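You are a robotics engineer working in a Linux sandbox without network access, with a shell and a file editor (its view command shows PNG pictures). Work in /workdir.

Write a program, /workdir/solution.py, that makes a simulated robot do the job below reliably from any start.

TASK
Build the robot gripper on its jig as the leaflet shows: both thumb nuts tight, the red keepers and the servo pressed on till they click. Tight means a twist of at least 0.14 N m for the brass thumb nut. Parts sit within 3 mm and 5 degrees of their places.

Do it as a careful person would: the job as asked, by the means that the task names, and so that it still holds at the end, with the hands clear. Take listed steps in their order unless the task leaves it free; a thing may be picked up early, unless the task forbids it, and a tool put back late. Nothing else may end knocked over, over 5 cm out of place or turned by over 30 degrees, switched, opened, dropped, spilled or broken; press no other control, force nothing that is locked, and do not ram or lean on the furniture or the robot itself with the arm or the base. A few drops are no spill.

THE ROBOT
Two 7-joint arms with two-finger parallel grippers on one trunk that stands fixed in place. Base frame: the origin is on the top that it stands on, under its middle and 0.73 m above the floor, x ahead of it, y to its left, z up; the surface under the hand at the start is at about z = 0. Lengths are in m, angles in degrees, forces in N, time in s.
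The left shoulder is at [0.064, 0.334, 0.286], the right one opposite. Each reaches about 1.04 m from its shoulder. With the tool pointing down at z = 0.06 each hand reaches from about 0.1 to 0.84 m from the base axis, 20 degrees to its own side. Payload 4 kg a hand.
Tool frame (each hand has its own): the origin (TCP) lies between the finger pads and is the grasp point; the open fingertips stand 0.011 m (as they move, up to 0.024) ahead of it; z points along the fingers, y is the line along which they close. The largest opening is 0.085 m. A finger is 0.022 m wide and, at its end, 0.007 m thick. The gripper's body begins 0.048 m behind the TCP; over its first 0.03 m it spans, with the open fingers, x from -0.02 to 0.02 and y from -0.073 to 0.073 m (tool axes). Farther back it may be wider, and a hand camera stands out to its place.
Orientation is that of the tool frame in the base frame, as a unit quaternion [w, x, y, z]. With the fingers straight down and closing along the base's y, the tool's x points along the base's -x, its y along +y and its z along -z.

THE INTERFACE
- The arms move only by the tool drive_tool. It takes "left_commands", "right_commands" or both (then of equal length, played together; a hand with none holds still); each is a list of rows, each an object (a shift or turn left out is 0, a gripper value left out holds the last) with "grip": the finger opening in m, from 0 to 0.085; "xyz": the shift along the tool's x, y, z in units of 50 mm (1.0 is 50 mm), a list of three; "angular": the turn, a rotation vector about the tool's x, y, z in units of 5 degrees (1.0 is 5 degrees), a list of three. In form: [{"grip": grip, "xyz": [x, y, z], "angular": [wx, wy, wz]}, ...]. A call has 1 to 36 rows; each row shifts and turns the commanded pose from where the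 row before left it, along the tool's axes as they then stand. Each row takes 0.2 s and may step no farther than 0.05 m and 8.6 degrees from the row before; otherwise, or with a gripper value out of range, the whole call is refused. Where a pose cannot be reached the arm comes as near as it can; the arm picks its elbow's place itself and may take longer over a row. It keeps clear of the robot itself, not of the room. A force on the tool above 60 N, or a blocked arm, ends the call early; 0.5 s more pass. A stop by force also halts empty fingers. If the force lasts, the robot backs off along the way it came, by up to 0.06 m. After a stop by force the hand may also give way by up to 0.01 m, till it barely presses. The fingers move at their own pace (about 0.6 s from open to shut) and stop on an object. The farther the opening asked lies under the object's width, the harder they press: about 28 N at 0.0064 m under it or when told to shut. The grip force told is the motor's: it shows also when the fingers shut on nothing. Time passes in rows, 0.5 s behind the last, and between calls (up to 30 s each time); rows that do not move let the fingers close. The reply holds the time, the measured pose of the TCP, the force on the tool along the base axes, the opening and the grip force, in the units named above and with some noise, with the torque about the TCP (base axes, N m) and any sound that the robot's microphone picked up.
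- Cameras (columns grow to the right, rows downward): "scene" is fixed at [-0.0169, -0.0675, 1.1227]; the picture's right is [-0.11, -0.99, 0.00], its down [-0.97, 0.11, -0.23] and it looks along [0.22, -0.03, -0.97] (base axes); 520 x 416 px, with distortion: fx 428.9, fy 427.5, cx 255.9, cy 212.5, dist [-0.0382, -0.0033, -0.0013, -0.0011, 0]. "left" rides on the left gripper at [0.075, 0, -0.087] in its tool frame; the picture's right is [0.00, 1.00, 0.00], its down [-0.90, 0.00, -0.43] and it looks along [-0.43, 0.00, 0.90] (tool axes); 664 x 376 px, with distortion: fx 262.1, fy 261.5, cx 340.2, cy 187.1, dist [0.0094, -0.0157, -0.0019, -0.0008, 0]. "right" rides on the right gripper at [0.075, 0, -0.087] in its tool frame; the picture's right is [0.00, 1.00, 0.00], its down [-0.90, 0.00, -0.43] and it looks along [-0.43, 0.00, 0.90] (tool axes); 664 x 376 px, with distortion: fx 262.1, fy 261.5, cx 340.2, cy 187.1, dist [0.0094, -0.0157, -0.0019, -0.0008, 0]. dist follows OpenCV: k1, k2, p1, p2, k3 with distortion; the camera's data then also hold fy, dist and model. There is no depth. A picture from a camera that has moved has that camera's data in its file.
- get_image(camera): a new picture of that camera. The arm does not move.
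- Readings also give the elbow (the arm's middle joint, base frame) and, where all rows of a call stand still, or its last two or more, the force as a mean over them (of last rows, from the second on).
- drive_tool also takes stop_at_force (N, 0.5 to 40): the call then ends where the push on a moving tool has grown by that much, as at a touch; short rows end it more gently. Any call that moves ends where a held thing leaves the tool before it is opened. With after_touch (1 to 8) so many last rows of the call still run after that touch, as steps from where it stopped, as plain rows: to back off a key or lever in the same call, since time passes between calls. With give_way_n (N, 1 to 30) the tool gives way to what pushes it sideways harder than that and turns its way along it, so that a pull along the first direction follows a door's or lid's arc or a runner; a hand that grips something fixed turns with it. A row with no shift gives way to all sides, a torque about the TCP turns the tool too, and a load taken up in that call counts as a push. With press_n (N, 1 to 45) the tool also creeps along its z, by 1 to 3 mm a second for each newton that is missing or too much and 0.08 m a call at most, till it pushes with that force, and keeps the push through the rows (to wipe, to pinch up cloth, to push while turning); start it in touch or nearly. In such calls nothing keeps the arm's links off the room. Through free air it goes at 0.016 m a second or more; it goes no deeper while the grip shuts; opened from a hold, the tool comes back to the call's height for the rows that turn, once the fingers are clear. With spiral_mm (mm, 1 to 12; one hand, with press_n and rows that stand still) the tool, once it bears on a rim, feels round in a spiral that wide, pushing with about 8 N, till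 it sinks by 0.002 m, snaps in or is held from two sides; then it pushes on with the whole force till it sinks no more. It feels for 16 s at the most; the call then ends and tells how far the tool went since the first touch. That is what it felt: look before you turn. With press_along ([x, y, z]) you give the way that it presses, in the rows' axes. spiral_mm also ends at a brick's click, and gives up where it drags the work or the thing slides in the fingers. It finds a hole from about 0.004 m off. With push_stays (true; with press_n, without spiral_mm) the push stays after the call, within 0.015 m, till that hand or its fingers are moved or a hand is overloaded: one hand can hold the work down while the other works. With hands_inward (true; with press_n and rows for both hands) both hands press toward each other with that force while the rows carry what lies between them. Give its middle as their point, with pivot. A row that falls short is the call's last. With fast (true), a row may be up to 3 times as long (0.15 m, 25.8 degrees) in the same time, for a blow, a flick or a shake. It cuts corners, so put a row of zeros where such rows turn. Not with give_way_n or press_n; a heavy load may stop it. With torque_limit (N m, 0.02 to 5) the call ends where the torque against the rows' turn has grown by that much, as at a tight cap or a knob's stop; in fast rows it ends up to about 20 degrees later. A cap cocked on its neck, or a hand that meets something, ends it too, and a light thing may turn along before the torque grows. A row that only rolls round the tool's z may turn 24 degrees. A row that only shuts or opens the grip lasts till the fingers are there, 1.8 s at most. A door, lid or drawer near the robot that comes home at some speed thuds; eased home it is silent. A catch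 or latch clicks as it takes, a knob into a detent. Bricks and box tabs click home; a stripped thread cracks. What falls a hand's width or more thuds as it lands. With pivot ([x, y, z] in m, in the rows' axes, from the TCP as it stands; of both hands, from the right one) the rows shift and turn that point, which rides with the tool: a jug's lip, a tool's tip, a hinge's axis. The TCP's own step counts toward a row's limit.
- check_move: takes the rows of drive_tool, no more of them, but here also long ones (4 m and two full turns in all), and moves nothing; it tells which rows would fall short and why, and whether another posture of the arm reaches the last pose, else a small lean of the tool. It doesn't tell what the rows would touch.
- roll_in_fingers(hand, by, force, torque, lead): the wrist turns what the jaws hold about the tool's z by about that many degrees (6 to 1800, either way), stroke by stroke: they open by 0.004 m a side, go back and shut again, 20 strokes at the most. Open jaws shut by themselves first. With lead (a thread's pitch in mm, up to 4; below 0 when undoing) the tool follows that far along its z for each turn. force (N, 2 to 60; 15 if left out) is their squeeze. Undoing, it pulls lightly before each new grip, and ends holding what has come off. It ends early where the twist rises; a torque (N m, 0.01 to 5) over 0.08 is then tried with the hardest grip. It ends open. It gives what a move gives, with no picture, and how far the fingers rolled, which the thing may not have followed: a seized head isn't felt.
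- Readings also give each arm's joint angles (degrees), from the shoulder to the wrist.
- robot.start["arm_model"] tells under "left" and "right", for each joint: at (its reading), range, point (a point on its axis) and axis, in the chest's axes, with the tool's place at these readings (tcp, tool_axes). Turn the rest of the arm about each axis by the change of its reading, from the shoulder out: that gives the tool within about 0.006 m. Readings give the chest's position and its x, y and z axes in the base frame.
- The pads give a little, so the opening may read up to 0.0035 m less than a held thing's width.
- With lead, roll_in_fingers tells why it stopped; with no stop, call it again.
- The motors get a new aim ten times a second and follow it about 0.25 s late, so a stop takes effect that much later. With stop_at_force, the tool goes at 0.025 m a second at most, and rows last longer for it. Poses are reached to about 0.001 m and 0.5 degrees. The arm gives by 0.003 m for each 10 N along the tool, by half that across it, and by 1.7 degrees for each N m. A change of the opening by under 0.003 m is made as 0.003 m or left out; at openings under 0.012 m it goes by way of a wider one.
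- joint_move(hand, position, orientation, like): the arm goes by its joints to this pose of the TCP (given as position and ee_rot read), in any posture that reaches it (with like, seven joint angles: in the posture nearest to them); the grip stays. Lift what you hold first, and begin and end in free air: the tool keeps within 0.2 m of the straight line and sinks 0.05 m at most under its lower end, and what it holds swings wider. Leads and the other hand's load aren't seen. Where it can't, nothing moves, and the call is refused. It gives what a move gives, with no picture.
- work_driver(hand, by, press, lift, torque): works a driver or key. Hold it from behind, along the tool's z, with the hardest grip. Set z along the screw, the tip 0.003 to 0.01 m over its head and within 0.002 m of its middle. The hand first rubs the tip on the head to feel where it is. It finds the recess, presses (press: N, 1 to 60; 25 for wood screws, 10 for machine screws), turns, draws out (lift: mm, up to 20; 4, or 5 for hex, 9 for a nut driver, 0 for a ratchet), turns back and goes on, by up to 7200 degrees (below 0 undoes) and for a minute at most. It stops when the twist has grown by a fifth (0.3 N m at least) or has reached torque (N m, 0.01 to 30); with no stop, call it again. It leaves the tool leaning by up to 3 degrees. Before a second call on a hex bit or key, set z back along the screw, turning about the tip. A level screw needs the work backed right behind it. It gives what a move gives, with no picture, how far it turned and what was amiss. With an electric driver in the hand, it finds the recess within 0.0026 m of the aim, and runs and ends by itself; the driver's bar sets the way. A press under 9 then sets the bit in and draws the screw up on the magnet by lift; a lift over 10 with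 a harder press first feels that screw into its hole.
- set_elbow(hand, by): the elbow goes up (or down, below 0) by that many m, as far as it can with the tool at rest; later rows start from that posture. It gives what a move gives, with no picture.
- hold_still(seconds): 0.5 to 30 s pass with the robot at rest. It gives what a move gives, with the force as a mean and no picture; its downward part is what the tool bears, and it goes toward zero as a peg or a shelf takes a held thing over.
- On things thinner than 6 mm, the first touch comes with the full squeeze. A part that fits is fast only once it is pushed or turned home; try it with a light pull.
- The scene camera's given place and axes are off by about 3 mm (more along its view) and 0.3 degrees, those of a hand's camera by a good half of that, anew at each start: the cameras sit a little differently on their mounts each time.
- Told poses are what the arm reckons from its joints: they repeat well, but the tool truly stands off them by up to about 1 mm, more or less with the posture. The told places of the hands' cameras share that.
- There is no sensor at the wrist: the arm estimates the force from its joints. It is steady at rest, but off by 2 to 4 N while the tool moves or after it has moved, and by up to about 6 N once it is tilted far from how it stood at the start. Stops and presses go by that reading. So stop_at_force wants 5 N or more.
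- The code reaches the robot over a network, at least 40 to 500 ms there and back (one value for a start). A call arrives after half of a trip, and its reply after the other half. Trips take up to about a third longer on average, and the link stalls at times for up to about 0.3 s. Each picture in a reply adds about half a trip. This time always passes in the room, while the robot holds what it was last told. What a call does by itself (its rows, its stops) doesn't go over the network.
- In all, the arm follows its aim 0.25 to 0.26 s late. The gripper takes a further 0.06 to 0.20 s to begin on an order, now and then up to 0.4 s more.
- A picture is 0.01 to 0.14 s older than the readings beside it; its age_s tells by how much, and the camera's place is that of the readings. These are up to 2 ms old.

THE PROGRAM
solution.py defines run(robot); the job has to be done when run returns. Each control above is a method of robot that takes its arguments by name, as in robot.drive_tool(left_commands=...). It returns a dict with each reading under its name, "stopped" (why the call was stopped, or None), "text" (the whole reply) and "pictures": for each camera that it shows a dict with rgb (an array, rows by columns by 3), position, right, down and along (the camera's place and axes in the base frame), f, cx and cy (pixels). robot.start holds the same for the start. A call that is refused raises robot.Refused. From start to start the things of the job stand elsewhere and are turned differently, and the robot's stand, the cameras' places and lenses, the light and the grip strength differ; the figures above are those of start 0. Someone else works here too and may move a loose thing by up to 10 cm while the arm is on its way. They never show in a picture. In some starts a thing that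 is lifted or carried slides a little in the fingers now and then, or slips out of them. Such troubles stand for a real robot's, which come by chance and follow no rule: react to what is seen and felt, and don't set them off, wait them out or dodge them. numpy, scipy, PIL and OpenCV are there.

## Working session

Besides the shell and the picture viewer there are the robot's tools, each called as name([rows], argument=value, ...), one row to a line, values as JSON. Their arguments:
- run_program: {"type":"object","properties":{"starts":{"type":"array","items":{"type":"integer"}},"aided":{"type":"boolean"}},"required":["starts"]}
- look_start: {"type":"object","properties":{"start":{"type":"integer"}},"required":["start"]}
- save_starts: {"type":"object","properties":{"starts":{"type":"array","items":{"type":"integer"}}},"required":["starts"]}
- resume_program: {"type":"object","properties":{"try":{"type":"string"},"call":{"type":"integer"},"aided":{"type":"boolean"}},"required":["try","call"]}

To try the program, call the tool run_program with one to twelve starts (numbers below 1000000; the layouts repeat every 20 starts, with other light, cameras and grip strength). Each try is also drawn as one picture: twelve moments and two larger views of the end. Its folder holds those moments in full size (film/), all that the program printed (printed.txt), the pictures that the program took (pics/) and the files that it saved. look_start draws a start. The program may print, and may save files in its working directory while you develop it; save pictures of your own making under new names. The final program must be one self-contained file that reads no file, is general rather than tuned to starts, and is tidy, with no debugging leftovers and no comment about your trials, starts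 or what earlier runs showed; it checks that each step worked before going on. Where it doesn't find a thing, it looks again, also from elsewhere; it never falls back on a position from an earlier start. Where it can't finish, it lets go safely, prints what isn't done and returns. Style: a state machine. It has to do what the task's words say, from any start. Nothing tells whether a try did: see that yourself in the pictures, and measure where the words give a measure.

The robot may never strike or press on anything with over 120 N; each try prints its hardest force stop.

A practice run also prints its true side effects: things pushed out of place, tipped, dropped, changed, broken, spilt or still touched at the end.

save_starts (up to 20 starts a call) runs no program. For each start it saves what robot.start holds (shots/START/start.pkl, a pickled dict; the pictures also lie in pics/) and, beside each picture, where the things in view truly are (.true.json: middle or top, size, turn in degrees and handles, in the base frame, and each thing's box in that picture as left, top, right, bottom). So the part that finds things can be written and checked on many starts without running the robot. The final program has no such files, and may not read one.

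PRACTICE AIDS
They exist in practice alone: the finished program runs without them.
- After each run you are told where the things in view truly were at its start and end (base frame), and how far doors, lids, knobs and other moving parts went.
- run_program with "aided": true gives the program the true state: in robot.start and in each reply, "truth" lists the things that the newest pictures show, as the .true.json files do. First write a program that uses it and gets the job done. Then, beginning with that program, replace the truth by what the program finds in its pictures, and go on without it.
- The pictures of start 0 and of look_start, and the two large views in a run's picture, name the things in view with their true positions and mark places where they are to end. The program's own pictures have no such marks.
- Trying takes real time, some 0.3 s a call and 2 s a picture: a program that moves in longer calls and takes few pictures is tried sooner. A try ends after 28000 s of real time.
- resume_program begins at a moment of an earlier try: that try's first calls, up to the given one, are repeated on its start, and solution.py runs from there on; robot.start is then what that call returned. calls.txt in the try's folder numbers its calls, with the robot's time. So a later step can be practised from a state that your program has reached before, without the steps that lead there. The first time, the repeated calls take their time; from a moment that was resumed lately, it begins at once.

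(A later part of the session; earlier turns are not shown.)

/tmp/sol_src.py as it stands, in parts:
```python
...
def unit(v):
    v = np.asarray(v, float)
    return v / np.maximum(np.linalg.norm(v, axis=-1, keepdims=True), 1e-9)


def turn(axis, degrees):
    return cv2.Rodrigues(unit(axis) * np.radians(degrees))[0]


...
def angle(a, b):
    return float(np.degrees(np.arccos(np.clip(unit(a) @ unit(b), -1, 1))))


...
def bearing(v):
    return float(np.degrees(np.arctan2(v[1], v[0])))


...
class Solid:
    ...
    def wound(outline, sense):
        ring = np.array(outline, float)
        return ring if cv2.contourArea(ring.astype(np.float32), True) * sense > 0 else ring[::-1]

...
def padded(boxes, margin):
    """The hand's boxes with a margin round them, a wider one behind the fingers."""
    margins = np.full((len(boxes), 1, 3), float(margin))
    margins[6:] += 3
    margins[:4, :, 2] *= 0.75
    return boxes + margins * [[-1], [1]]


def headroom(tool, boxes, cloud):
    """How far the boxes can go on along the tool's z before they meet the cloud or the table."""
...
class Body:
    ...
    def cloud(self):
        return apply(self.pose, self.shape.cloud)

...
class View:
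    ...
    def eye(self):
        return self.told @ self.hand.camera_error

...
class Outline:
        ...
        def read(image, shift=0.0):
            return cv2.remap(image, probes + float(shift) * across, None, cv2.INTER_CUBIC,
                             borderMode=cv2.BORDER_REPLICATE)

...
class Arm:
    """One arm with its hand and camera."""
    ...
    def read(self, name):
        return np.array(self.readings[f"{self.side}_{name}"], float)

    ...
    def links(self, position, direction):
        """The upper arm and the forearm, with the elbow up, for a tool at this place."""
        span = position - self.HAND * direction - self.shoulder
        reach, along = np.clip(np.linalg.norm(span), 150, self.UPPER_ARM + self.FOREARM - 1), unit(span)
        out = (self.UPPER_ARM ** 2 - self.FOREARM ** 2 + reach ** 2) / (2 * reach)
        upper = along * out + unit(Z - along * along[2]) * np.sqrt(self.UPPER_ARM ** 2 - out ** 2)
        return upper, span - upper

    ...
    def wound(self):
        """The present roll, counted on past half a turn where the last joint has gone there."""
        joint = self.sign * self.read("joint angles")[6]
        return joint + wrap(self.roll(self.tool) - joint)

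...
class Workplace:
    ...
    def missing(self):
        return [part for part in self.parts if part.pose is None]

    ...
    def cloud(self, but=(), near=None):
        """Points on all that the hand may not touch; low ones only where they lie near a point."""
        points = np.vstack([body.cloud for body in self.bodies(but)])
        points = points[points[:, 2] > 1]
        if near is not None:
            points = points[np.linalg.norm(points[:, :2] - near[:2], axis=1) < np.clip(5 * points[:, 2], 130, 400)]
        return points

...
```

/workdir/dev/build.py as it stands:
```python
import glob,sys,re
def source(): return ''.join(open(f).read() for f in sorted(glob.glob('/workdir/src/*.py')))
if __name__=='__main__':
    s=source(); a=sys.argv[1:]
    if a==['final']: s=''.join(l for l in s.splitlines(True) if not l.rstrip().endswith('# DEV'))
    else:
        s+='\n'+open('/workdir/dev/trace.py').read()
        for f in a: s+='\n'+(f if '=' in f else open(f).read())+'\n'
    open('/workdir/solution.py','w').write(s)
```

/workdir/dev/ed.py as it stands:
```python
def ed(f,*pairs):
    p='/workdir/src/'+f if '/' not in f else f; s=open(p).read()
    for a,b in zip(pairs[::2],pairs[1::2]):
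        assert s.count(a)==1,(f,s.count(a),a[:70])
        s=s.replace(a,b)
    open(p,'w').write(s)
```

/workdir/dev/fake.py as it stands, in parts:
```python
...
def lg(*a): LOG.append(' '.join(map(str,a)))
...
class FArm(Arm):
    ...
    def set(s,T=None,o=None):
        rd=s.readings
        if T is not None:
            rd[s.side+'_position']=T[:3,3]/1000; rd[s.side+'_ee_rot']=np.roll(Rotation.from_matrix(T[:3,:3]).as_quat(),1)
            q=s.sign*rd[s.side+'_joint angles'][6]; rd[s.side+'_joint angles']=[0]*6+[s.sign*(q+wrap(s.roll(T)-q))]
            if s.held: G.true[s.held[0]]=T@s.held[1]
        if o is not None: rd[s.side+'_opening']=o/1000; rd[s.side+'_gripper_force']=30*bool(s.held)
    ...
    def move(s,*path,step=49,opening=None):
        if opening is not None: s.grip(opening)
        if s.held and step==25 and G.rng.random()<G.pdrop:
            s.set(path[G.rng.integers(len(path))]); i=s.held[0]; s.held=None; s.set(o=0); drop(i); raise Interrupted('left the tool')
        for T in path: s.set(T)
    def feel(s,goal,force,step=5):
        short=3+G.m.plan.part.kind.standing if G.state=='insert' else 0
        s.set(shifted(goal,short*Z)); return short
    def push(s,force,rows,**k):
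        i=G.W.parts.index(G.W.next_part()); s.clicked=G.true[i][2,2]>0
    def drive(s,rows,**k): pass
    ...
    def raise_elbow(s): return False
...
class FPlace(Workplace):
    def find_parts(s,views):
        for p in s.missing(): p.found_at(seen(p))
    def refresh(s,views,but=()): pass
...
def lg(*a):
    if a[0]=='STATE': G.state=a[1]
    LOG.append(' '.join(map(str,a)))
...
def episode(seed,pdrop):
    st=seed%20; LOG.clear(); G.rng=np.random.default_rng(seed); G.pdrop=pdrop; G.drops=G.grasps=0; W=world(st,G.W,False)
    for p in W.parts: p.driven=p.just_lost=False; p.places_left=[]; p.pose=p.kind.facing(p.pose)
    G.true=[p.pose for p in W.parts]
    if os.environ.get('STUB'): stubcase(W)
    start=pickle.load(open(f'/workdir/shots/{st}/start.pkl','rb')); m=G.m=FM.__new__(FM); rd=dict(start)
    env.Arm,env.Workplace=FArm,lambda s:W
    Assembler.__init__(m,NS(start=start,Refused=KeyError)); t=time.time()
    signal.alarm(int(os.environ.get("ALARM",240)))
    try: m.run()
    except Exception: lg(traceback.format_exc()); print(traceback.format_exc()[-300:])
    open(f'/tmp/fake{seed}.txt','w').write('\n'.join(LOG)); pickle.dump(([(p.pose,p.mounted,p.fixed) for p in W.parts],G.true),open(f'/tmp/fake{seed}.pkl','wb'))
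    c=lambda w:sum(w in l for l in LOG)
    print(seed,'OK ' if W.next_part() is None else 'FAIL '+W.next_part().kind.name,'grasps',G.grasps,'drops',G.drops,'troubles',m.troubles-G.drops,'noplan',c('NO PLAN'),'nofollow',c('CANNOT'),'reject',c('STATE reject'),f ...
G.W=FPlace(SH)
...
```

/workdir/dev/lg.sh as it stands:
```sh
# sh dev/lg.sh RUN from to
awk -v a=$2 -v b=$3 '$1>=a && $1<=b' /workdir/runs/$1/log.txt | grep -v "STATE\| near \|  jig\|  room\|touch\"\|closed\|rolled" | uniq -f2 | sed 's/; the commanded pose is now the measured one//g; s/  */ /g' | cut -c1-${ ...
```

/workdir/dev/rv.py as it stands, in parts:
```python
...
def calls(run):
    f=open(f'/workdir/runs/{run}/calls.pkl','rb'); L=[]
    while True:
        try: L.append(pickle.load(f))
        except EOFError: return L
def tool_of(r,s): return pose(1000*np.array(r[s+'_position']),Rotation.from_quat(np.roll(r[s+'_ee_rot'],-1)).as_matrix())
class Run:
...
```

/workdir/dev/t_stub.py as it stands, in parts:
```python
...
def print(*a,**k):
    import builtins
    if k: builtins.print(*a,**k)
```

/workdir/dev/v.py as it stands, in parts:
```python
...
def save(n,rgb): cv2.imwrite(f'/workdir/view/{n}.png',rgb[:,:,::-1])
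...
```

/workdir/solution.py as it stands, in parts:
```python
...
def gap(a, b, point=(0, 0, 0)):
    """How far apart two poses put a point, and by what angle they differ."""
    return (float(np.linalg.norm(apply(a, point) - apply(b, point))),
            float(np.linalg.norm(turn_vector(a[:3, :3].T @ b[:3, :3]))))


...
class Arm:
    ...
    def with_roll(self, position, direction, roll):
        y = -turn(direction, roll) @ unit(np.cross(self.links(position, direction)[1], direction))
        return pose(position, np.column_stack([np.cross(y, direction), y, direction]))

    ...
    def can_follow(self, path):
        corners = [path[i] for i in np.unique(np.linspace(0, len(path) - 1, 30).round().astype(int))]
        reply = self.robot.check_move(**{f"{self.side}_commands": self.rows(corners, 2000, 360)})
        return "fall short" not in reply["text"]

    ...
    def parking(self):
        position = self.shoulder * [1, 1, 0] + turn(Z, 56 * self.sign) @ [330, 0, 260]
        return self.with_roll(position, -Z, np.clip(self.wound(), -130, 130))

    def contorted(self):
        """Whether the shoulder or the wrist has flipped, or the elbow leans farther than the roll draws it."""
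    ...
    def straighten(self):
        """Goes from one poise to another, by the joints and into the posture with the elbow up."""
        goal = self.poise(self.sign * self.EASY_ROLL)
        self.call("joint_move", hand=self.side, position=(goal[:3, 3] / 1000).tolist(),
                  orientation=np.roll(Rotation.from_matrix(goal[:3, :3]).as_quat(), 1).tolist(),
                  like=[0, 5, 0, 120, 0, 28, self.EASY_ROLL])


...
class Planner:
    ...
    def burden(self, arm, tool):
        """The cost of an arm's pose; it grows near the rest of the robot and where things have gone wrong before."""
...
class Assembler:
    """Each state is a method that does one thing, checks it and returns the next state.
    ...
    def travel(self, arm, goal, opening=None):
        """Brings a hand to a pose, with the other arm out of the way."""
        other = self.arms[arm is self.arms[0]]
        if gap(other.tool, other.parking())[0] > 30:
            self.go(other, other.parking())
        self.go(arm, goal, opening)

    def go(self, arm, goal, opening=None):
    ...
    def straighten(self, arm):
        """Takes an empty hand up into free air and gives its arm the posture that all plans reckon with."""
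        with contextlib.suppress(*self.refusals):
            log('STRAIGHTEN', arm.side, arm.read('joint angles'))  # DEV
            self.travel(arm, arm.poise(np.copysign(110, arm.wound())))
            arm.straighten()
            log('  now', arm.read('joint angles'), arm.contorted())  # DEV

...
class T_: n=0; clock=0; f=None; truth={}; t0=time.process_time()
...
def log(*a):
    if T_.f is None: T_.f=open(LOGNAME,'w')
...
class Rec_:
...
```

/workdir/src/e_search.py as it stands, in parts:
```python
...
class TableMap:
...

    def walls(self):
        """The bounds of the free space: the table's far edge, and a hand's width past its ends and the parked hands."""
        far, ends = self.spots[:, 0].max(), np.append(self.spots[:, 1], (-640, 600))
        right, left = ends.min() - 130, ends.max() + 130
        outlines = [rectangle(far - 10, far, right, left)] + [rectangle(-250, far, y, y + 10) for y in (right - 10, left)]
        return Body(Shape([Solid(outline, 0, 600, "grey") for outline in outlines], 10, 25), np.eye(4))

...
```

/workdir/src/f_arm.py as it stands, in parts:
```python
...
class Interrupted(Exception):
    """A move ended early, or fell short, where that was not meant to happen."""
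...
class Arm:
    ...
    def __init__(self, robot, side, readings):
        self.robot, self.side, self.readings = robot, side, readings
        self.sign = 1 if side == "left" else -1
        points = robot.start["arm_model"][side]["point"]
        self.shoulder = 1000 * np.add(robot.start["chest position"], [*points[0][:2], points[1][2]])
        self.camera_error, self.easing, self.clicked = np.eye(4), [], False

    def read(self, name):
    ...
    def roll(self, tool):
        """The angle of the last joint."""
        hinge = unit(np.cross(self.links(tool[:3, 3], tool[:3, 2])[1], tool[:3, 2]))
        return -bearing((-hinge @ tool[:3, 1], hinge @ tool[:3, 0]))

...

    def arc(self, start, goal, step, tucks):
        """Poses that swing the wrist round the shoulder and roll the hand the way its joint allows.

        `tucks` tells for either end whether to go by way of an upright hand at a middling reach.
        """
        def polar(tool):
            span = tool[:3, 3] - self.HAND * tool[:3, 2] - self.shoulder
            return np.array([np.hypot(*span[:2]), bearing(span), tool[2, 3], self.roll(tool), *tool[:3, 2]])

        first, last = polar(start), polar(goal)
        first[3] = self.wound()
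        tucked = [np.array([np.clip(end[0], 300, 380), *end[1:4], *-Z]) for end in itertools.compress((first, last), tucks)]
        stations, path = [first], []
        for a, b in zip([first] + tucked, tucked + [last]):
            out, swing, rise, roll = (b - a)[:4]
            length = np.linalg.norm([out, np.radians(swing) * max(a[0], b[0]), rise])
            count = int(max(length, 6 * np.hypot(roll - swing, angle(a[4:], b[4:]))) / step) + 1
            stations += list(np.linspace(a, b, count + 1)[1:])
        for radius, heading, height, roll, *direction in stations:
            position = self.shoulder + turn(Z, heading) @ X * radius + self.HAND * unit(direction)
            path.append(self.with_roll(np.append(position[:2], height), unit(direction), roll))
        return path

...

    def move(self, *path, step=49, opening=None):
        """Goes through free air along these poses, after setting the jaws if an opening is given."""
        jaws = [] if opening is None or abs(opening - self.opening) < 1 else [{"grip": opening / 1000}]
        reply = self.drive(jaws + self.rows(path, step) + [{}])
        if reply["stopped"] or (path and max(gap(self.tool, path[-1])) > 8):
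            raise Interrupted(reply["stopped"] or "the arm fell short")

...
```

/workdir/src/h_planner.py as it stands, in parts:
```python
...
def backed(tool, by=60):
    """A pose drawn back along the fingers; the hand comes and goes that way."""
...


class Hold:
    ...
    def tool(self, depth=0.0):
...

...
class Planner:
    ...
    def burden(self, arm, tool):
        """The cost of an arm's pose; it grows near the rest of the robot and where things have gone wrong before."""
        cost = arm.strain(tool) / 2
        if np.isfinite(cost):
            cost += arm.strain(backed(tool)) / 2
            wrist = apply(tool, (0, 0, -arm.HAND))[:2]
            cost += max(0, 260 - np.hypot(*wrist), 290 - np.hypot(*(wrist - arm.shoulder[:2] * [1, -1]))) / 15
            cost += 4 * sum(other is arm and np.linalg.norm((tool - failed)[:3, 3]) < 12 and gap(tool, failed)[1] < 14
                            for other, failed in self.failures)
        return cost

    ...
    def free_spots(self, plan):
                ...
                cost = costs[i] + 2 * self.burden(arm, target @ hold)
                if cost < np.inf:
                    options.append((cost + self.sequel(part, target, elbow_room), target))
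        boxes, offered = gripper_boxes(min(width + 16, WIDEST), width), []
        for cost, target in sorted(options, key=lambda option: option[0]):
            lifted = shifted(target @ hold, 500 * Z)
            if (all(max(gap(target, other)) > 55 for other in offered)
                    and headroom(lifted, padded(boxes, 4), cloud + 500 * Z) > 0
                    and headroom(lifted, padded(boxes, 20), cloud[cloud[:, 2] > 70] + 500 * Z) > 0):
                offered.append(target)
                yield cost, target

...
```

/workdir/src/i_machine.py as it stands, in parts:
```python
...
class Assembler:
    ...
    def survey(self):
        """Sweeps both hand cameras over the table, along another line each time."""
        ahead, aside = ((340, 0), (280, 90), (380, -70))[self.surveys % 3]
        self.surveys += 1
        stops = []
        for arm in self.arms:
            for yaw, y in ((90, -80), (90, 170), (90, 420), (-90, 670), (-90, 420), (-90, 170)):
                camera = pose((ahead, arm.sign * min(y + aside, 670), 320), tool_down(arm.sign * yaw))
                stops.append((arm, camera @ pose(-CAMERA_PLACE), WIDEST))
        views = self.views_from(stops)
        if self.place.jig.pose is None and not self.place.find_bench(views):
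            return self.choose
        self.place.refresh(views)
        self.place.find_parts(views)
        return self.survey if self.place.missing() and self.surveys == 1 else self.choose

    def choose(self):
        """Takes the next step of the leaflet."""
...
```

```bash
cd /workdir; sh dev/lg.sh 023_start16 130 222 250 | grep -v "hardest press of base, trunk or arm so far': '62 N', 'stops so far': 1}$" | tail -42; echo; sh dev/lg.sh 023_start7 110 162 250 | tail -22
```

```text
131 305s part wrist stub ([231.6 -15.6 23.8] tilt 89.54) score 0.62 (true-est [ 2.4 -2.4 -4.8] tilt 92)
131 305s plan wrist stub right move cost 58.00 w 9.50 21.50 hold [-45.7 -3.9 4.8] [-0.17 -0.99 0. ] at [210. -8. 44.] roll -64 to [205. 96. 84.] 155
131 305s TROUBLE the arm finds no way there
132 311s plan wrist stub right move cost 59.69 w 9.50 21.50 hold [-59.4 -3.8 4.8] [-0.34 -0.94 0. ] at [219. -12. 43.] roll 138 to [169. 157. 74.] -15
135 322s part wrist stub ([237. -19.6 18.8] tilt 88.53) score 0.69 (true-est [-3. 1.6 0.2] tilt 92)
135 322s plan wrist stub left move cost 55.45 w 9.50 21.50 hold [-58.4 -4. 4.8] [-0.09 -1. -0. ] at [231. -18. 40.] roll 134 to [430. 62. 69.] -145
143 346s part wrist stub ([234.4 -16.4 20.5] tilt 88.30) score 0.72 (true-est [-0.4 -1.6 -1.5] tilt 92)
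143 346s plan wrist stub left move cost 59.60 w 9.50 21.50 hold [-58.2 -4. 4.8] [-0.06 -1. -0. ] at [225. -14. 40.] roll 99 to [362. 612. 69.] 142
143 346s TROUBLE the arm finds no way there
145 356s plan wrist stub right move cost 62.66 w 9.50 21.50 hold [-58.2 -4. 4.8] [-0.06 -1. -0. ] at [225. -14. 40.] roll -65 to [205. 96. 69.] 151
151 376s part wrist stub ([232.8 -15.7 25.6] tilt 89.54) score 0.66 (true-est [ 1.2 -2.3 -6.6] tilt 92)
151 376s plan wrist stub right move cost 59.62 w 9.50 21.50 hold [-58.5 -4. 4.8] [-0.12 -0.99 0. ] at [224. -13. 45.] roll -68 to [205. 96. 70.] 152
157 389s held 0.77 d [-0.16 0.62 0.92] rot [ 2.25 -2.5 0.09] open 9.60
161 409s ! drive_tool {'stopped': 'stopped in row 32 (right hand): the arm was blocked (upper arm on something outside)', 'the right upper arm leant on something, up to 63 N': '', 'hardest press of base, trunk or arm so far': '62 N', 'stops so far': 
161 409s TROUBLE stopped in row 32 (right hand): the arm was blocked (upper arm on something outside)
164 412s ! check_move {'right hand would fall short': 'row 3, 4, 5 (row 3: joint 2, 7 at its end (1 is at the shoulder); short by 0.01 m and 10.0 degrees; another posture of the arm reaches the last pose)'}
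166 415s ! check_move {'right hand would fall short': 'row 3, 4, 5 (row 3: joint 2, 7 at its end (1 is at the shoulder); short by 0.01 m and 10.0 degrees; another posture of the arm reaches the last pose)'}
166 415s CANNOT FOLLOW
167 415s ! check_move {'right hand would fall short': 'row 4, 5, 6, 7 (row 4: joint 2, 7 at its end (1 is at the shoulder); short by 0.009 m and 8.0 degrees; another posture of the arm reaches the last pose)'}
167 415s CANNOT FOLLOW
168 415s ! check_move {'right hand would fall short': 'row 19, 20, 21, 22, 23, 24 (row 19: joint 2, 7 at its end (1 is at the shoulder); short by 0.012 m and 6.0 degrees; another posture of the arm reaches the last pose)'}
168 415s CANNOT FOLLOW
172 431s held 0.41 d [ 0.17 -0.37 0.16] rot [-0.03 -0.31 0.61] open 9.60
178 439s part wrist stub ([163.6 146.1 56.8] tilt 90.10) score 0.49 (true-est [-0.6 0.9 4.2] tilt 90)
178 439s STRAIGHTEN right [ -3.4 92.5 -28.2 136.7 -103.3 56. -130. ]
181 458s now [ -3.7 5.5 -3.6 121.5 0.3 26.5 60. ] False
181 458s plan wrist stub right move cost 11.92 w 24.00 36.00 hold [-50.6 0. 1.7] [-0.64 0. -0.76] at [179. 147. 86.] roll 30 to [180. 133. 27.] -144
187 468s part wrist stub ([164.9 147. 61.4] tilt 89.81) score 0.59 (true-est [-1.9 0. -0.4] tilt 90)
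187 468s plan wrist stub right move cost 10.82 w 24.00 36.00 hold [-51.1 0. 2.2] [-0.76 -0. -0.65] at [177. 150. 93.] roll 36 to [182. 132. 29.] -148
193 482s held 0.45 d [-0.35 0.03 -0.19] rot [0.18 0. 0.31] open 23.80
197 492s held 0.59 d [-0.6 2.02 0.03] rot [0.31 0.15 0.12] open 23.80
203 500s part wrist stub ([155. 143. 9.1] tilt 175.43) score 0.62 (true-est [-1. -1. 0.9] tilt 168)
203 500s plan wrist stub right move cost 41.78 w 24.00 36.00 hold [-44.9 0. 1.7] [-0.72 0. 0.69] at [192. 134. 27.] roll -145 to [440. 72. 98.] 41
209 510s part wrist stub ([155.1 142.8 9.1] tilt 169.61) score 0.53 (true-est [-1.1 -0.8 0.9] tilt 168)
209 510s plan wrist stub right move cost 40.79 w 24.00 36.00 hold [-44.4 0. -0.1] [-0.59 0. 0.81] at [190. 138. 31.] roll -130 to [ 43. 164. 95.] -36
215 524s held 0.64 d [ 0.99 0.93 -0.99] rot [ 1.25 -1.28 -1.69] open 24.10
220 540s held 0.61 d [-0.82 -0.26 1.35] rot [0.25 0.8 0.26] open 24.10

115 256s part palm plate ([271.7 548.3 21. ] tilt 0.00) score 0.72 (true-est [-0.7 0.7 -0. ] tilt 0)
115 256s plan palm plate left mount cost 2.03 w 56.00 68.00 hold [0. 0. 1.2] [ 0. 0. -1.] at [272. 548. 21.] roll 76 to [319. 10. 29.] 39
115 256s TROUBLE there is no place to look from
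117 260s plan palm plate left mount cost 2.83 w 56.00 68.00 hold [0. 0. 1.2] [ 0. 0. -1.] at [272. 548. 21.] roll -104 to [319. 10. 29.] -141
123 265s part palm plate ([270.8 548.4 21. ] tilt 0.00) score 0.79 (true-est [ 0.2 0.6 -0. ] tilt 0)
123 265s plan palm plate left mount cost 2.19 w 56.00 68.00 hold [0. 0. 1.2] [ 0. 0. -1.] at [271. 548. 21.] roll -104 to [319. 10. 29.] -141
128 274s held 0.62 d [-0.32 -0.97 -0.25] rot [-0.05 -0.11 0.16] open 56.00
133 284s held 0.68 d [-0.21 -0.36 -0.36] rot [-0.26 0.04 0.03] open 56.00
137 290s short palm plate 0.20 [-0.13 0.56 0.19] 0.46 [0. 0.5 2.2]
142 294s inspect palm plate 0.84 [-0.2 -0.01 1.09] [ 0.16 -0.05 -0.2 ] (true-est [0.8 0.9 0.6] tilt 0)
142 294s plan wrist stub left move cost 43.72 w 24.00 36.00 hold [-47.2 0. 3.6] [-0.57 0. 0.82] at [346. 174. 32.] roll 2 to [572. 437. 92.] 140
148 307s part wrist stub ([343.5 205.7 13.7] tilt 167.10) score 0.61 (true-est [0.5 0.3 0.3] tilt 167)
148 307s FLIPPED (true-est [0.5 0.3 0.3] tilt 167)
148 307s plan wrist stub left move cost 42.55 w 24.00 36.00 hold [-46.6 0. 2.8] [-0.57 -0. 0.82] at [346. 173. 32.] roll 0 to [572. 438. 92.] 140
152 319s held 0.59 d [ 0.07 -0.02 0.06] rot [-0.33 0.11 0.81] open 23.90
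157 335s held 0.56 d [ 0.22 -0.65 0.78] rot [-0.23 0.11 0.06] open 23.90
160 340s TROUBLE there is no place to look from
161 341s plan wrist stub left move cost 10.55 w 24.00 36.00 hold [-51. 0. 2.2] [-0.76 0. -0.65] at [574. 402. 93.] roll 47 to [557. 479. 29.] 144
161 341s TROUBLE there is no place to look from
162 347s plan wrist stub left move cost 12.96 w 24.00 36.00 hold [-40.9 0. 7.4] [-0.94 0. -0.35] at [574. 405. 108.] roll 71 to [609. 397. 44.] 143
162 347s TROUBLE there is no place to look from
```

```bash
cd /workdir/dev; cat sim.py | cut -c1-260; python3 - <<'E'
from rv import *
for run,s,rg in (('023_start16','right',range(185,222)),('023_start7','left',range(140,162))):
  R=Run(run)
  for n in rg:
    r=R.rd[n]; name,k,rep=R.L[n]
    if name in('drive_tool','set_elbow','joint_move'): print(n,name[:5],len(k.get(s+'_commands',[])),np.round(r[s+'_position'],3),np.round(tool_of(r,s)[:3,2],2),'elbow',np.round(r[s+'_elbow'],2),np.round(r[s+'_joint angles']).astype(int))
E
```

```text
from rv import *
from det import SH
from types import SimpleNamespace as NS
def machine(run,n,W=None):
    "an Assembler with the state of a run at call n (parts as at the last checkpoint)"
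    R=Run(run); W=R.world(n,W or Workplace(SH)); m=Assembler.__new__(Assembler); rd=dict(R.rd[n-R.off])
    m.arms=[Arm(NS(start=R.rd[0]),s,rd) for s in('left','right')]
    for a in m.arms: a.camera_error=R.hands[a.side].camera_error
    m.place=W; m.planner=Planner(W,m.arms); return R,m
def culprits(W,tool,boxes,but=()):
    out=[]
    for b in W.bodies(but):
        c=b.cloud; c=c[c[:,2]>1]
        if len(c):
            h=[headroom(shifted(tool,500*Z),bx[None],c+500*Z) for bx in boxes]
            if min(h)<=0: out.append((getattr(getattr(b,'kind',None),'name',None) or [k for k,v in W.__dict__.items() if v is b][0],int(np.argmin(h)),round(min(h))))
    return out
def plot(W,extra=(),z=3):
    t=W.table; a=np.zeros((*t.SIZE,3),np.uint8); a[t.bare]=(60,120,70)
    for b,c in [(W.trays,(110,110,110)),(W.rests,(160,160,160)),(W.jig,(140,140,170)),(W.leaflet,(250,250,250)),(W.trunk,(90,90,200))]+[(p,(255,160,0)) for p in W.parts]:
        if b.pose is not None: a[t.cells(b.cloud)]=c
    for p in extra: a[t.cells(np.atleast_2d(p))]=(255,0,255)
    a=cv2.resize(a[::-1,::-1],None,fx=z,fy=z,interpolation=0)
    for y in range(-900,1000,100): cv2.putText(a,str(y),(int((1000-y)/4*z)-12,12),0,.4,(255,255,0))
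    for x in range(0,900,100): cv2.putText(a,str(x),(0,int((900-x)/4*z)+4),0,.4,(255,255,0))
    return a
186 drive 3 [0.23 0.15 0.12] [-0.76 -0.11 -0.64] elbow [ 0.31 -0.04  0.47] [ 50  64  -7  54 -28  99 -36]
189 drive 3 [0.21 0.16 0.14] [-0.63 -0.14 -0.77] elbow [ 0.26 -0.04  0.51] [ 56  57  -3  59 -25  94 -40]
190 drive 3 [0.21 0.16 0.14] [-0.63 -0.14 -0.77] elbow [ 0.26 -0.04  0.51] [ 56  57  -3  59 -25  94 -40]
191 drive 12 [0.18 0.15 0.09] [-0.63 -0.14 -0.77] elbow [ 0.25 -0.03  0.51] [ 58  58  -4  68 -25  84 -38]
192 drive 2 [0.18 0.15 0.09] [-0.63 -0.14 -0.77] elbow [ 0.25 -0.03  0.51] [ 58  58  -4  68 -25  84 -38]
194 drive 3 [0.18 0.15 0.11] [-0.62 -0.14 -0.77] elbow [ 0.25 -0.04  0.52] [ 58  56  -4  68 -25  86 -38]
196 drive 30 [0.18 0.13 0.06] [-0.71  0.19 -0.68] elbow [ 0.42 -0.18  0.45] [ 24  68 -48  88   0  53 110]
198 drive 7 [0.18 0.13 0.03] [-0.7   0.19 -0.68] elbow [ 0.42 -0.17  0.43] [ 24  70 -47  88   1  52 111]
199 drive 2 [0.18 0.13 0.03] [-0.7   0.19 -0.68] elbow [ 0.42 -0.18  0.43] [ 24  70 -47  88   1  52 111]
200 drive 3 [0.21 0.12 0.06] [-0.7   0.19 -0.68] elbow [ 0.42 -0.2   0.45] [ 21  68 -48  85   1  58 111]
202 drive 3 [0.22 0.12 0.07] [-0.7   0.19 -0.68] elbow [ 0.42 -0.2   0.46] [ 21  67 -48  84   1  61 111]
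205 drive 3 [0.23 0.06 0.08] [-0.75  0.17 -0.64] elbow [ 0.43 -0.25  0.46] [ 13  66 -48  89   0  64 115]
208 drive 3 [0.24 0.12 0.06] [-0.75  0.16 -0.65] elbow [ 0.43 -0.19  0.43] [ 22  70 -47  77   0  67 111]
211 drive 3 [0.23 0.14 0.08] [-0.65  0.04 -0.76] elbow [ 0.39 -0.15  0.47] [ 30  65 -43  74   2  70 102]
212 drive 3 [0.23 0.14 0.08] [-0.66  0.03 -0.75] elbow [ 0.39 -0.14  0.47] [ 31  65 -43  73   2  72 101]
213 drive 12 [0.19 0.14 0.03] [-0.65  0.03 -0.76] elbow [ 0.39 -0.13  0.45] [ 33  68 -42  79   3  62 101]
214 drive 2 [0.19 0.14 0.03] [-0.65  0.03 -0.76] elbow [ 0.39 -0.13  0.45] [ 33  68 -42  79   3  62 101]
216 drive 3 [0.19 0.14 0.04] [-0.65  0.03 -0.76] elbow [ 0.39 -0.13  0.46] [ 33  66 -42  80   3  63 100]
218 drive 36 [0.13 0.18 0.18] [ 0.7   0.02 -0.72] elbow [ 0.06 -0.03  0.59] [ 92  45 -25  86  58  83  52]
219 drive 9 [0.05 0.17 0.12] [ 0.79  0.02 -0.61] elbow [0.01 0.03 0.5 ] [ 98  60 -37  81  69  99  25]
221 drive 7 [0.04 0.17 0.1 ] [ 0.8   0.02 -0.61] elbow [0.01 0.04 0.48] [ 99  63 -36  80  69  97  23]
141 drive 3 [0.32 0.01 0.1 ] [ 0.    0.01 -1.  ] elbow [ 0.04 -0.    0.54] [ 96  52  74 112 -56  65 -87]
144 drive 28 [0.28 0.11 0.08] [ 0.01  0.65 -0.76] elbow [0.1  0.01 0.55] [ 84  50  35 101  -2  68  25]
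147 drive 3 [0.34 0.13 0.08] [ 0.01  0.66 -0.76] elbow [0.14 0.01 0.54] [77 52 37 99  0 66 31]
149 drive 3 [0.34 0.13 0.08] [ 0.04  0.66 -0.75] elbow [0.13 0.   0.54] [ 79  52  37 100   1  65  29]
150 drive 13 [0.34 0.17 0.03] [ 0.04  0.66 -0.75] elbow [ 0.15 -0.01  0.52] [ 76  56  36 106   0  54  29]
151 drive 2 [0.34 0.17 0.03] [ 0.04  0.66 -0.75] elbow [ 0.15 -0.01  0.52] [ 76  56  36 106   0  54  29]
153 drive 3 [0.35 0.17 0.05] [ 0.04  0.66 -0.75] elbow [ 0.15 -0.    0.53] [ 76  54  36 106   1  56  30]
155 drive 36 [0.39 0.54 0.18] [ 0.    0.04 -1.  ] elbow [0.2  0.36 0.68] [ -9  20  28 110  -9  51 143]
156 drive 22 [0.57 0.44 0.12] [ 0.   -0.82 -0.57] elbow [0.38 0.53 0.48] [-31  62  10  64 -49  96 142]
158 drive 7 [0.57 0.44 0.09] [ 0.01 -0.83 -0.56] elbow [0.38 0.53 0.46] [-31  65  11  64 -50  95 144]
159 drive 2 [0.57 0.44 0.09] [ 0.01 -0.83 -0.56] elbow [0.39 0.53 0.46] [-31  65  11  64 -50  95 144]
160 drive 3 [0.57 0.47 0.12] [ 0.01 -0.82 -0.57] elbow [0.38 0.55 0.46] [-34  65  11  58 -49 101 141]
161 drive 2 [0.57 0.47 0.12] [ 0.01 -0.83 -0.56] elbow [0.37 0.55 0.46] [-34  66  11  58 -49 101 141]
```

```bash
cd /workdir/dev; python3 - <<'E'
from rv import *
from types import SimpleNamespace as NS
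D=[]
for f in sorted(glob.glob('/workdir/runs/*/calls.pkl')):
    run=f.split('/')[-2]
    if int(run[:3])<20: continue
    R=Run(run)
    for s in('left','right'):
        last=None
        for n,rd in enumerate(R.rd):
            a=Arm(NS(start=R.rd[0]),s,rd); q=a.read('joint angles')
            if n>6 and (last is None or np.abs(q-last).max()>10):
                T=a.tool; up,fo=a.links(T[:3,3],T[:3,2]); ax=unit(up+fo); e=1000*a.read('elbow')-a.shoulder
                u=up-ax*(up@ax); e2=e-ax*(e@ax); l=np.degrees(np.arctan2(np.cross(u,e2)@ax,u@e2))
                D.append((int(run[:3])*100+int(run.split('start')[1]),n,a.sign,a.sign*l,a.sign*a.wound(),angle(T[:3,2],-Z),a.sign*(a.shoulder+up)[1],(a.shoulder+up)[2],a.sign*(a.shoulder+e)[1],(a.shoulder+e)[2],np.linalg.norm(up+fo),angle(ax,-Z))); last=q
D=np.array(D); np.save('/tmp/elb.npy',D); print(len(D))
np.set_printoptions(suppress=True,precision=0,linewidth=200)
print('lean (5,50,95,min,max) and min elbow z by tilt and roll')
for t0,t1 in((0,25),(25,45),(45,65),(65,100)):
    for r0 in range(-180,180,60):
        m=(D[:,5]>=t0)&(D[:,5]<t1)&(D[:,4]>=r0)&(D[:,4]<r0+60)
        if m.sum(): print(t0,r0,m.sum(),np.percentile(D[m,3],[0,5,50,95,100]),'z',D[m,9].min().round(),'dy',np.percentile(D[m,8]-D[m,6],[0,50,95,100]))
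print('far out: run n sign lean roll tilt pred_y pred_z y z reach')
m=(D[:,8]>600)|(D[:,9]<300); print(D[m][::2])
E
```

```text
3528
lean (5,50,95,min,max) and min elbow z by tilt and roll
0 -180 255 [-42.  -1.  17.  65.  85.] z 391.0 dy [-354.  -50.    3.   65.]
0 -120 380 [-43.  -1.  13.  56.  86.] z 410.0 dy [-320.  -44.    2.   46.]
0 -60 705 [-72.  -5.   9.  35.  66.] z 437.0 dy [-220.  -31.   14.   72.]
0 0 854 [-75. -13.  -0.  25.  51.] z 446.0 dy [-172.    1.   39.   89.]
0 60 571 [-43. -20.  -3.   7.  23.] z 446.0 dy [-109.   13.   62.  146.]
0 120 186 [-52. -29.   0.   7.  16.] z 499.0 dy [-65.  -2.  98. 201.]
25 -180 6 [-58. -49.  30.  45.  48.] z 505.0 dy [-213. -119.  118.  171.]
25 -120 125 [-27.  -3.   2.  16.  72.] z 423.0 dy [-289.  -13.   12.  140.]
25 -60 71 [-71. -17.   9.  37.  41.] z 372.0 dy [-119.  -26.   50.  160.]
25 0 145 [-50. -23.  -1.  34.  49.] z 421.0 dy [-174.    3.   28.   51.]
25 60 72 [-95. -20.  -1.   4.  25.] z 448.0 dy [-130.    4.   65.  306.]
25 120 30 [-55. -52. -31.  -6.  -5.] z 431.0 dy [ 19.  85. 146. 150.]
45 -180 14 [-45. -38.  53.  79.  81.] z 288.0 dy [-233. -149.   80.   96.]
45 -120 1 [60. 60. 60. 60. 60.] z 415.0 dy [-178. -178. -178. -178.]
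45 -60 22 [-17. -13.   3.  36.  36.] z 469.0 dy [-179.   -9.   59.   85.]
45 0 11 [-45. -39.   3.  44.  44.] z 461.0 dy [-204.  -60.    5.    6.]
45 60 3 [-29. -26.  -5.  -3.  -3.] z 487.0 dy [  8.  14.  97. 107.]
45 120 47 [-72. -62. -35. -10.  13.] z 320.0 dy [-55.  85. 143. 209.]
65 -180 9 [-49. -47.   1.   7.   7.] z 266.0 dy [-20.  -2. 222. 224.]
65 -120 2 [-111. -110. -106. -102. -102.] z 85.0 dy [310. 315. 319. 319.]
65 120 4 [-41. -41. -20.   6.   8.] z 350.0 dy [-31.  49. 115. 118.]
far out: run n sign lean roll tilt pred_y pred_z y z reach
[[2021.   68.   -1.  -26.  152.   58.  572.  464.  645.  442.  575.   83.]
 [2021.  570.   -1.  -31.  150.   55.  559.  477.  651.  444.  570.   84.]
 [2023.  146.   -1.  -33.  121.   32.  568.  581.  661.  538.  465.   93.]
 [2023.  184.   -1.   19.  -28.   40.  605.  604.  604.  588.  390.   94.]
 [2028.  659.   -1.  -41.  147.   67.  511.  390.  608.  350.  649.   80.]
 [2032.   78.   -1.  -38.  137.   54.  501.  447.  607.  405.  620.   85.]
 [2037.  216.   -1.   36. -164.   60.  644.  511.  716.  453.  288.   74.]
 [2210.  400.    1.   81. -147.   56.  521.  461.  337.  288.  604.   85.]
 [2205.  307.   -1.  -49.  146.   59.  552.  438.  673.  368.  610.   83.]
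 [2207.  278.   -1.  -25.  137.   54.  552.  511.  630.  489.  546.   87.]
 [2313.  177.   -1.  -38. -138.   89.  736.  343.  738.  292.  271.   50.]
 [2313.  202.   -1.  -27.  145.   55.  538.  476.  617.  453.  596.   87.]
 [2316.  165.   -1. -102. -114.   73.   98.  500.  408.  141.  282.   72.]
 [2316.  175.   -1.  -44. -141.   86.  124.  330.  343.  266.  288.   48.]
 [2303.  259.    1.    2. -143.   87.  691.  494.  689.  493.  265.   72.]
 [2303.  274.    1.    4. -144.   89.  693.  493.  690.  492.  269.   71.]]
```

```bash
cd /workdir; cp -r src /tmp/src_023; cat src/a_geometry.py | sed -n 1,104p; cat dev/ed.py dev/fk.sh; git -C /workdir status 2>/dev/null | head -3; grep -n "elbow_room\|\.wall\b" src/*.py | cut -c1-120
```

```text
"""Builds the robot gripper on its jig, step by step as the leaflet shows.

Lengths are in mm and angles in degrees; a pose is a 4 x 4 matrix in the base frame.
"""
import collections
import contextlib
import copy
import functools
import itertools

import cv2
import numpy as np
from scipy import ndimage
from scipy.optimize import least_squares
from scipy.spatial import cKDTree
from scipy.spatial.transform import Rotation

X, Y, Z = np.eye(3)


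# ---------------------------------------------------------------- geometry

def unit(v):
    v = np.asarray(v, float)
    return v / np.maximum(np.linalg.norm(v, axis=-1, keepdims=True), 1e-9)


def turn(axis, degrees):
    return cv2.Rodrigues(unit(axis) * np.radians(degrees))[0]


def turn_vector(rot):
    return np.degrees(Rotation.from_matrix(rot).as_rotvec())


def turn_between(a, b):
    """The shortest rotation that takes direction a to direction b."""
    return turn(np.cross(a, b), angle(a, b))


def lying(up):
    """A rotation that makes this direction point upward."""
    return turn(X, 180) if up[2] < -0.999 else turn_between(up, Z)


def angle(a, b):
    return float(np.degrees(np.arccos(np.clip(unit(a) @ unit(b), -1, 1))))


def tilt(frame):
    return angle(frame[:3, 2], Z)


def bearing(v):
    return float(np.degrees(np.arctan2(v[1], v[0])))


def wrap(degrees):
    return (degrees + 180) % 360 - 180


def pose(position=(0, 0, 0), rot=None):
    result = np.eye(4)
    result[:3, 3] = position
    if rot is not None:
        result[:3, :3] = rot
    return result


def flat_pose(x, y, z, yaw):
    return pose((x, y, z), turn(Z, yaw))


def inverse(frame):
    return pose(-frame[:3, :3].T @ frame[:3, 3], frame[:3, :3].T)


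def apply(frame, points):
    return np.asarray(points, float) @ frame[:3, :3].T + frame[:3, 3]


def shifted(frame, by):
    return pose(frame[:3, 3] + by, frame[:3, :3])


def turned(frame, rot, about):
    return pose(about + rot @ (frame[:3, 3] - about), rot @ frame[:3, :3])


def gap(a, b, point=(0, 0, 0)):
    """How far apart two poses put a point, and by what angle they differ."""
    return (float(np.linalg.norm(apply(a, point) - apply(b, point))),
            float(np.linalg.norm(turn_vector(a[:3, :3].T @ b[:3, :3]))))


def blend(a, b, share):
    vector = turn_vector(a[:3, :3].T @ b[:3, :3])
    return pose(a[:3, 3] + share * (b[:3, 3] - a[:3, 3]),
                a[:3, :3] @ turn(vector, share * np.linalg.norm(vector)))


def tool_down(yaw):
    """Fingers straight down, with the hand camera looking toward that bearing."""
    return turn(Z, yaw) @ np.diag([-1.0, 1.0, -1.0])
def ed(f,*pairs):
    p='/workdir/src/'+f if '/' not in f else f; s=open(p).read()
    for a,b in zip(pairs[::2],pairs[1::2]):
        assert s.count(a)==1,(f,s.count(a),a[:70])
        s=s.replace(a,b)
    open(p,'w').write(s)
# sh fk.sh PDROP first last
cd /workdir/dev; timeout ${4:-560} python3 - $1 $(seq $2 2 $3) < fake.py > /tmp/o0 2>&1 & timeout ${4:-560} python3 - $1 $(seq $(($2+1)) 2 $3) < fake.py > /tmp/o1 2>&1; wait; cat /tmp/o0 /tmp/o1 | grep -v ^models
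src/h_planner.py:207:    def sequel(self, part, frame, elbow_room):
src/h_planner.py:213:        return min(2 * cost + max(0, 120 - elbow_room[self.place.table.cells(centre + 200 * back)])
src/h_planner.py:222:        clearance, elbow_room = ndimage.distance_transform_edt(free) * table.CELL, table.distances(
src/h_planner.py:229:        spots = spots[arm.handy(spots, 260) & (elbow_room[table.cells(spots)] > 100)]
src/h_planner.py:233:                     + 15 * ~handy + 1.5 * shared + np.maximum(170 - elbow_room[table.cells(spots)]
src/h_planner.py:246:                    options.append((cost + self.sequel(part, target, elbow_room), target))
```

```bash
cd /workdir/dev; sed -i 's/elbow_room/leeway/g' ../src/h_planner.py; python3 - <<'E'
from ed import ed
ed('e_search.py','''    def walls(self):
        """The bounds of the free space: the table's far edge, and a hand's width past its ends and the parked hands."""
        far, ends = self.spots[:, 0].max(), np.append(self.spots[:, 1], (-640, 600))
        right, left = ends.min() - 130, ends.max() + 130
''','''    def flank(self, sign):
        """How far the free space goes to one side: a hand's width past the table's end and the parked hand."""
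        return np.max(sign * np.append(self.spots[:, 1], (-640, 600))) + 130

    def walls(self):
        """The bounds of the free space: the table's far edge and both flanks."""
        far, right, left = self.spots[:, 0].max(), -self.flank(-1), self.flank(1)
''')
ed('f_arm.py','''        self.camera_error, self.easing, self.clicked = np.eye(4), [], False
''','''        self.camera_error, self.easing, self.clicked, self.flank = np.eye(4), [], False, 730.0
''',
'''    def arc(self, start, goal, step, tucks):''','''    def elbow_room(self, elbow=None):
        """How far the elbow, or one at that place, keeps from the wall beside it and from the things on the table."""
        _, y, z = 1000 * self.read("elbow") if elbow is None else elbow
        return min(self.flank - self.sign * y - 45, z - 150)

    def elbow_rooms(self, tool):
        """The room of a raised elbow at a pose, and the least if a slanted hand with a hard roll draws it aside."""
        upper, fore = self.links(tool[:3, 3], tool[:3, 2])
        swing = min(15 + abs(self.roll(tool) - self.sign * self.EASY_ROLL) * angle(tool[:3, 2], -Z) / 120, 100)
        rooms = [self.elbow_room(self.shoulder + turn(upper + fore, by) @ upper) for by in (0, -swing, swing)]
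        return rooms[0], min(rooms)

    def arc(self, start, goal, step, tucks):''',
'''        reply = self.drive(jaws + self.rows(path, step) + [{}])
''','''        tight = self.elbow_room() < 120 or any(self.elbow_rooms(tool)[1] < 100 for tool in path)
        reply = (self.creep if tight else self.drive)(jaws + self.rows(path, step) + [{}])
''',
'''    def move(self, *path, step=49, opening=None):''','''    def creep(self, rows):
        """Plays rows a few at a time, and backs off before the elbow runs out of room."""
        while True:
            start, room = self.tool, self.elbow_room()
            count = int(max(room / 20, 2))
            reply, rows = self.drive(rows[:count]), rows[count:]
            if reply["stopped"] or not rows:
                return reply
            if self.elbow_room() < min(room - 5, 50):
                self.raise_elbow()
                if self.elbow_room() < min(room - 5, 30):
                    self.drive(self.rows([start], 25))
                    raise Interrupted("the elbow has no room")

    def move(self, *path, step=49, opening=None):''')
ed('h_planner.py','''        """The cost of an arm's pose; it grows near the rest of the robot and where things have gone wrong before."""''',
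'''        """The cost of an arm's pose; it grows near walls, near the rest of the robot and where things went wrong."""''',
'''            cost += 4 * sum(other is arm''','''            cost += max(0, -arm.sign * bearing(wrist - arm.shoulder[:2]) - 92) / 1.5
            if tool[2, 2] > -0.9:
                most, least = arm.elbow_rooms(backed(tool))
                cost += max(0, 20 - least) / 12 if most > 30 else np.inf
            cost += 4 * sum(other is arm''',
'''                    and headroom(lifted, padded(boxes, 20), cloud[cloud[:, 2] > 70] + 500 * Z) > 0):''',
'''                    and headroom(backed(lifted, 50), padded(boxes, 20), cloud[cloud[:, 2] > 70] + 500 * Z) > 50):''')
ed('i_machine.py','''            return self.choose
        self.place.refresh(views)
        self.place.find_parts(views)
        return self.survey if self.place.missing()''','''            return self.choose
        for arm in self.arms:
            arm.flank = self.place.table.flank(arm.sign)
        self.place.refresh(views)
        self.place.find_parts(views)
        return self.survey if self.place.missing()''')
ed('/workdir/dev/fake.py',"t=time.time()\n","t=time.time()\n    for a in m.arms: a.flank=W.table.flank(a.sign)\n",
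"        for T in path: s.set(T)\n","        for T in path: s.set(T)\n        r=np.array([s.elbow_rooms(T) for T in path]).reshape(-1,2).min(0,initial=999)\n        if r[1]<100: lg('TIGHT',r.round(),len(path))\n        if r[0]<30: lg('WALL',r.round())\n",
"'reject',c('STATE reject')","'tight',c('TIGHT'),'wall',c('WALL'),'reject',c('STATE reject')")
ed('/workdir/dev/sim.py',"a.camera_error=R.hands[a.side].camera_error","a.camera_error=R.hands[a.side].camera_error; a.flank=W.table.flank(a.sign)")
E
cat env.py | head -20; cd ..; python3 dev/build.py; cd dev; time sh fk.sh 0 0 19 400
```

```text
import os
os.environ['OPENBLAS_NUM_THREADS']='1'
import sys; sys.path.insert(0,'/workdir/dev')
import build,time,json
_s=build.source(); open('/tmp/sol_src.py','w').write(_s)
exec(compile(_s,'/tmp/sol_src.py','exec'))
from v import load,mont,save,glob,pickle
np.set_printoptions(suppress=True,precision=2,linewidth=160)
def log(*a): print(*a)
class FakeHand:
    def __init__(s,side='left'): s.camera_error=np.eye(4); s.side=side
def mkview(f,hands):
    d=load(f); side=d.get('side')
    if side is None:
        side=min(('left','right'),key=lambda h:np.linalg.norm(np.array(d['last'][h+'_position'])-d['position']))
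        w,x,y,z=d['last'][side+'_ee_rot']; d['tool']=pose(1000*np.array(d['last'][side+'_position']),Rotation.from_quat([x,y,z,w]).as_matrix())
    h=hands.setdefault(side,FakeHand(side)); h.tool=d['tool']; h.opening=1000*d['last'][side+'_opening']
    v=View(d,h); v.name=os.path.basename(f)[:-4]; v.truth=d.get('truth'); v.d=d
    return v
def overlay(view,items,z=2,size=None,gam=.8,others=(),centre=None):
0 OK  grasps 20 drops 0 troubles 0 noplan 0 nofollow 0 tight 4 wall 0 reject 0 82s
2 OK  grasps 16 drops 0 troubles 0 noplan 0 nofollow 0 tight 4 wall 0 reject 0 41s
4 OK  grasps 20 drops 0 troubles 0 noplan 0 nofollow 0 tight 0 wall 0 reject 0 136s
6 OK  grasps 18 drops 0 troubles 0 noplan 0 nofollow 0 tight 0 wall 0 reject 0 55s
8 OK  grasps 17 drops 0 troubles 0 noplan 0 nofollow 0 tight 0 wall 0 reject 0 55s
1 OK  grasps 22 drops 0 troubles 0 noplan 0 nofollow 0 tight 4 wall 0 reject 0 107s
3 OK  grasps 19 drops 0 troubles 0 noplan 0 nofollow 0 tight 0 wall 0 reject 0 58s
5 OK  grasps 19 drops 0 troubles 0 noplan 0 nofollow 0 tight 0 wall 0 reject 0 69s
7 OK  grasps 19 drops 0 troubles 0 noplan 0 nofollow 0 tight 10 wall 0 reject 0 82s
real	6m40.043s
user	12m59.852s
sys	0m2.465s
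```

```bash
cd /workdir/dev; cat > t_elbow.py <<'E'

def run(robot):
    r=Rec_(robot); m=Assembler(r); L,R=m.arms
    dr=Arm.drive
    def drive(s,rows,**k):
        rep=dr(s,rows,**k); log('drive',s.side,len(rows),s.tool[:3,3].round(),s.read('elbow'),round(s.elbow_room())); return rep
    Arm.drive=drive
    for a in m.arms:
        if a.contorted(): m.straighten(a)
    for a,p,d,roll,tuck in ((L,(390,480,170),(.94,-.3,-.1),-143,(True,True)),(R,(205,96,150),(.35,.93,-.05),152,(False,False)),(L,(570,440,150),(0,-.82,-.57),142,(False,False))):
        try:
            goal=a.with_roll(np.array(p,float),unit(d),roll); m.travel(a,a.with_roll(np.array([400,a.sign*200,230.]),-Z,0)); log('GOAL',a.side,p,a.elbow_rooms(goal),m.planner.burden(a,goal))
            path=a.arc(a.tool,goal,47,tuck); log('follow',a.can_follow(path)); a.move(*path,step=25 if p[0]<500 else 49); log('THERE',gap(a.tool,goal))
        except Interrupted as e: log('INT',e)
        try: m.go(a,a.parking())
        except Interrupted as e: log('INT2',e)
        if T_.clock>200: break
E
cd ..; python3 dev/build.py dev/t_elbow.py || cat dev/build.py; tail -5 solution.py; cd dev; (ALARM=200 sh fk.sh 0 9 19 900 > /tmp/fk_a.txt 2>&1 &)
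```

```text
        except Interrupted as e: log('INT',e)
        try: m.go(a,a.parking())
        except Interrupted as e: log('INT2',e)
        if T_.clock>200: break
```

run_program(starts=[3], aided=true)

```text
start 3: the program ran to its end; ended at 91 s after 34 calls; force stops 0; side effects: none; picture: runs/024_start3/film.png
truly, at the start (base frame, m): white palm plate middle [0.225, 0.219, 0.033], turned -45.0 degrees; yellow-dot gripper finger middle [0.166, 0.385, 0.017], turned -91.0 degrees; yellow gear arm middle [0.396, -0.064, 0.008], turned -95.0 degrees; orange link middle [0.305, -0.412, 0.009], turned -96.0 degrees; blue-dot gripper finger middle [0.315, 0.061, 0.023], turned 178.0 degrees; blue gear arm middle [0.323, -0.269, 0.017], turned -125.0 degrees; orange link middle [0.237, -0.359, 0.009], turned -92.0 degrees; aluminium wrist stub middle [0.211, -0.188, 0.014], turned 22.0 degrees; white cover plate middle [0.208, 0.051, 0.016], turned -153.0 degrees; red pin keeper middle [0.22, -0.475, 0.017], turned 0.0 degrees; red pin keeper middle [0.27, -0.475, 0.017], turned 0.0 degrees; brass thumb nut middle [0.386, -0.366, 0.011], turned 36.0 degrees; brass thumb nut middle [0.255, -0.068, 0.017], turned 43.0 degrees; black servo middle [0.044, -0.146, 0.019], turned 106.0 degrees; leaflet middle [0.568, -0.091, 0.133], turned -91.0 degrees
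truly, at the end (base frame, m): white palm plate middle [0.225, 0.219, 0.033], turned -45.0 degrees; yellow-dot gripper finger middle [0.166, 0.385, 0.017], turned -91.0 degrees; yellow gear arm middle [0.396, -0.064, 0.008], turned -95.0 degrees; orange link middle [0.305, -0.412, 0.009], turned -96.0 degrees; blue-dot gripper finger middle [0.315, 0.061, 0.023], turned 178.0 degrees; blue gear arm middle [0.323, -0.269, 0.017], turned -125.0 degrees; orange link middle [0.237, -0.359, 0.009], turned -92.0 degrees; aluminium wrist stub middle [0.211, -0.188, 0.014], turned 22.0 degrees; white cover plate middle [0.208, 0.051, 0.016], turned -153.0 degrees; red pin keeper middle [0.22, -0.475, 0.017], turned 0.0 degrees; red pin keeper middle [0.27, -0.475, 0.017], turned 0.0 degrees; brass thumb nut middle [0.386, -0.366, 0.011], turned 36.0 degrees; brass thumb nut middle [0.255, -0.068, 0.017], turned 43.0 degrees; black servo middle [0.044, -0.146, 0.019], turned 106.0 degrees
```

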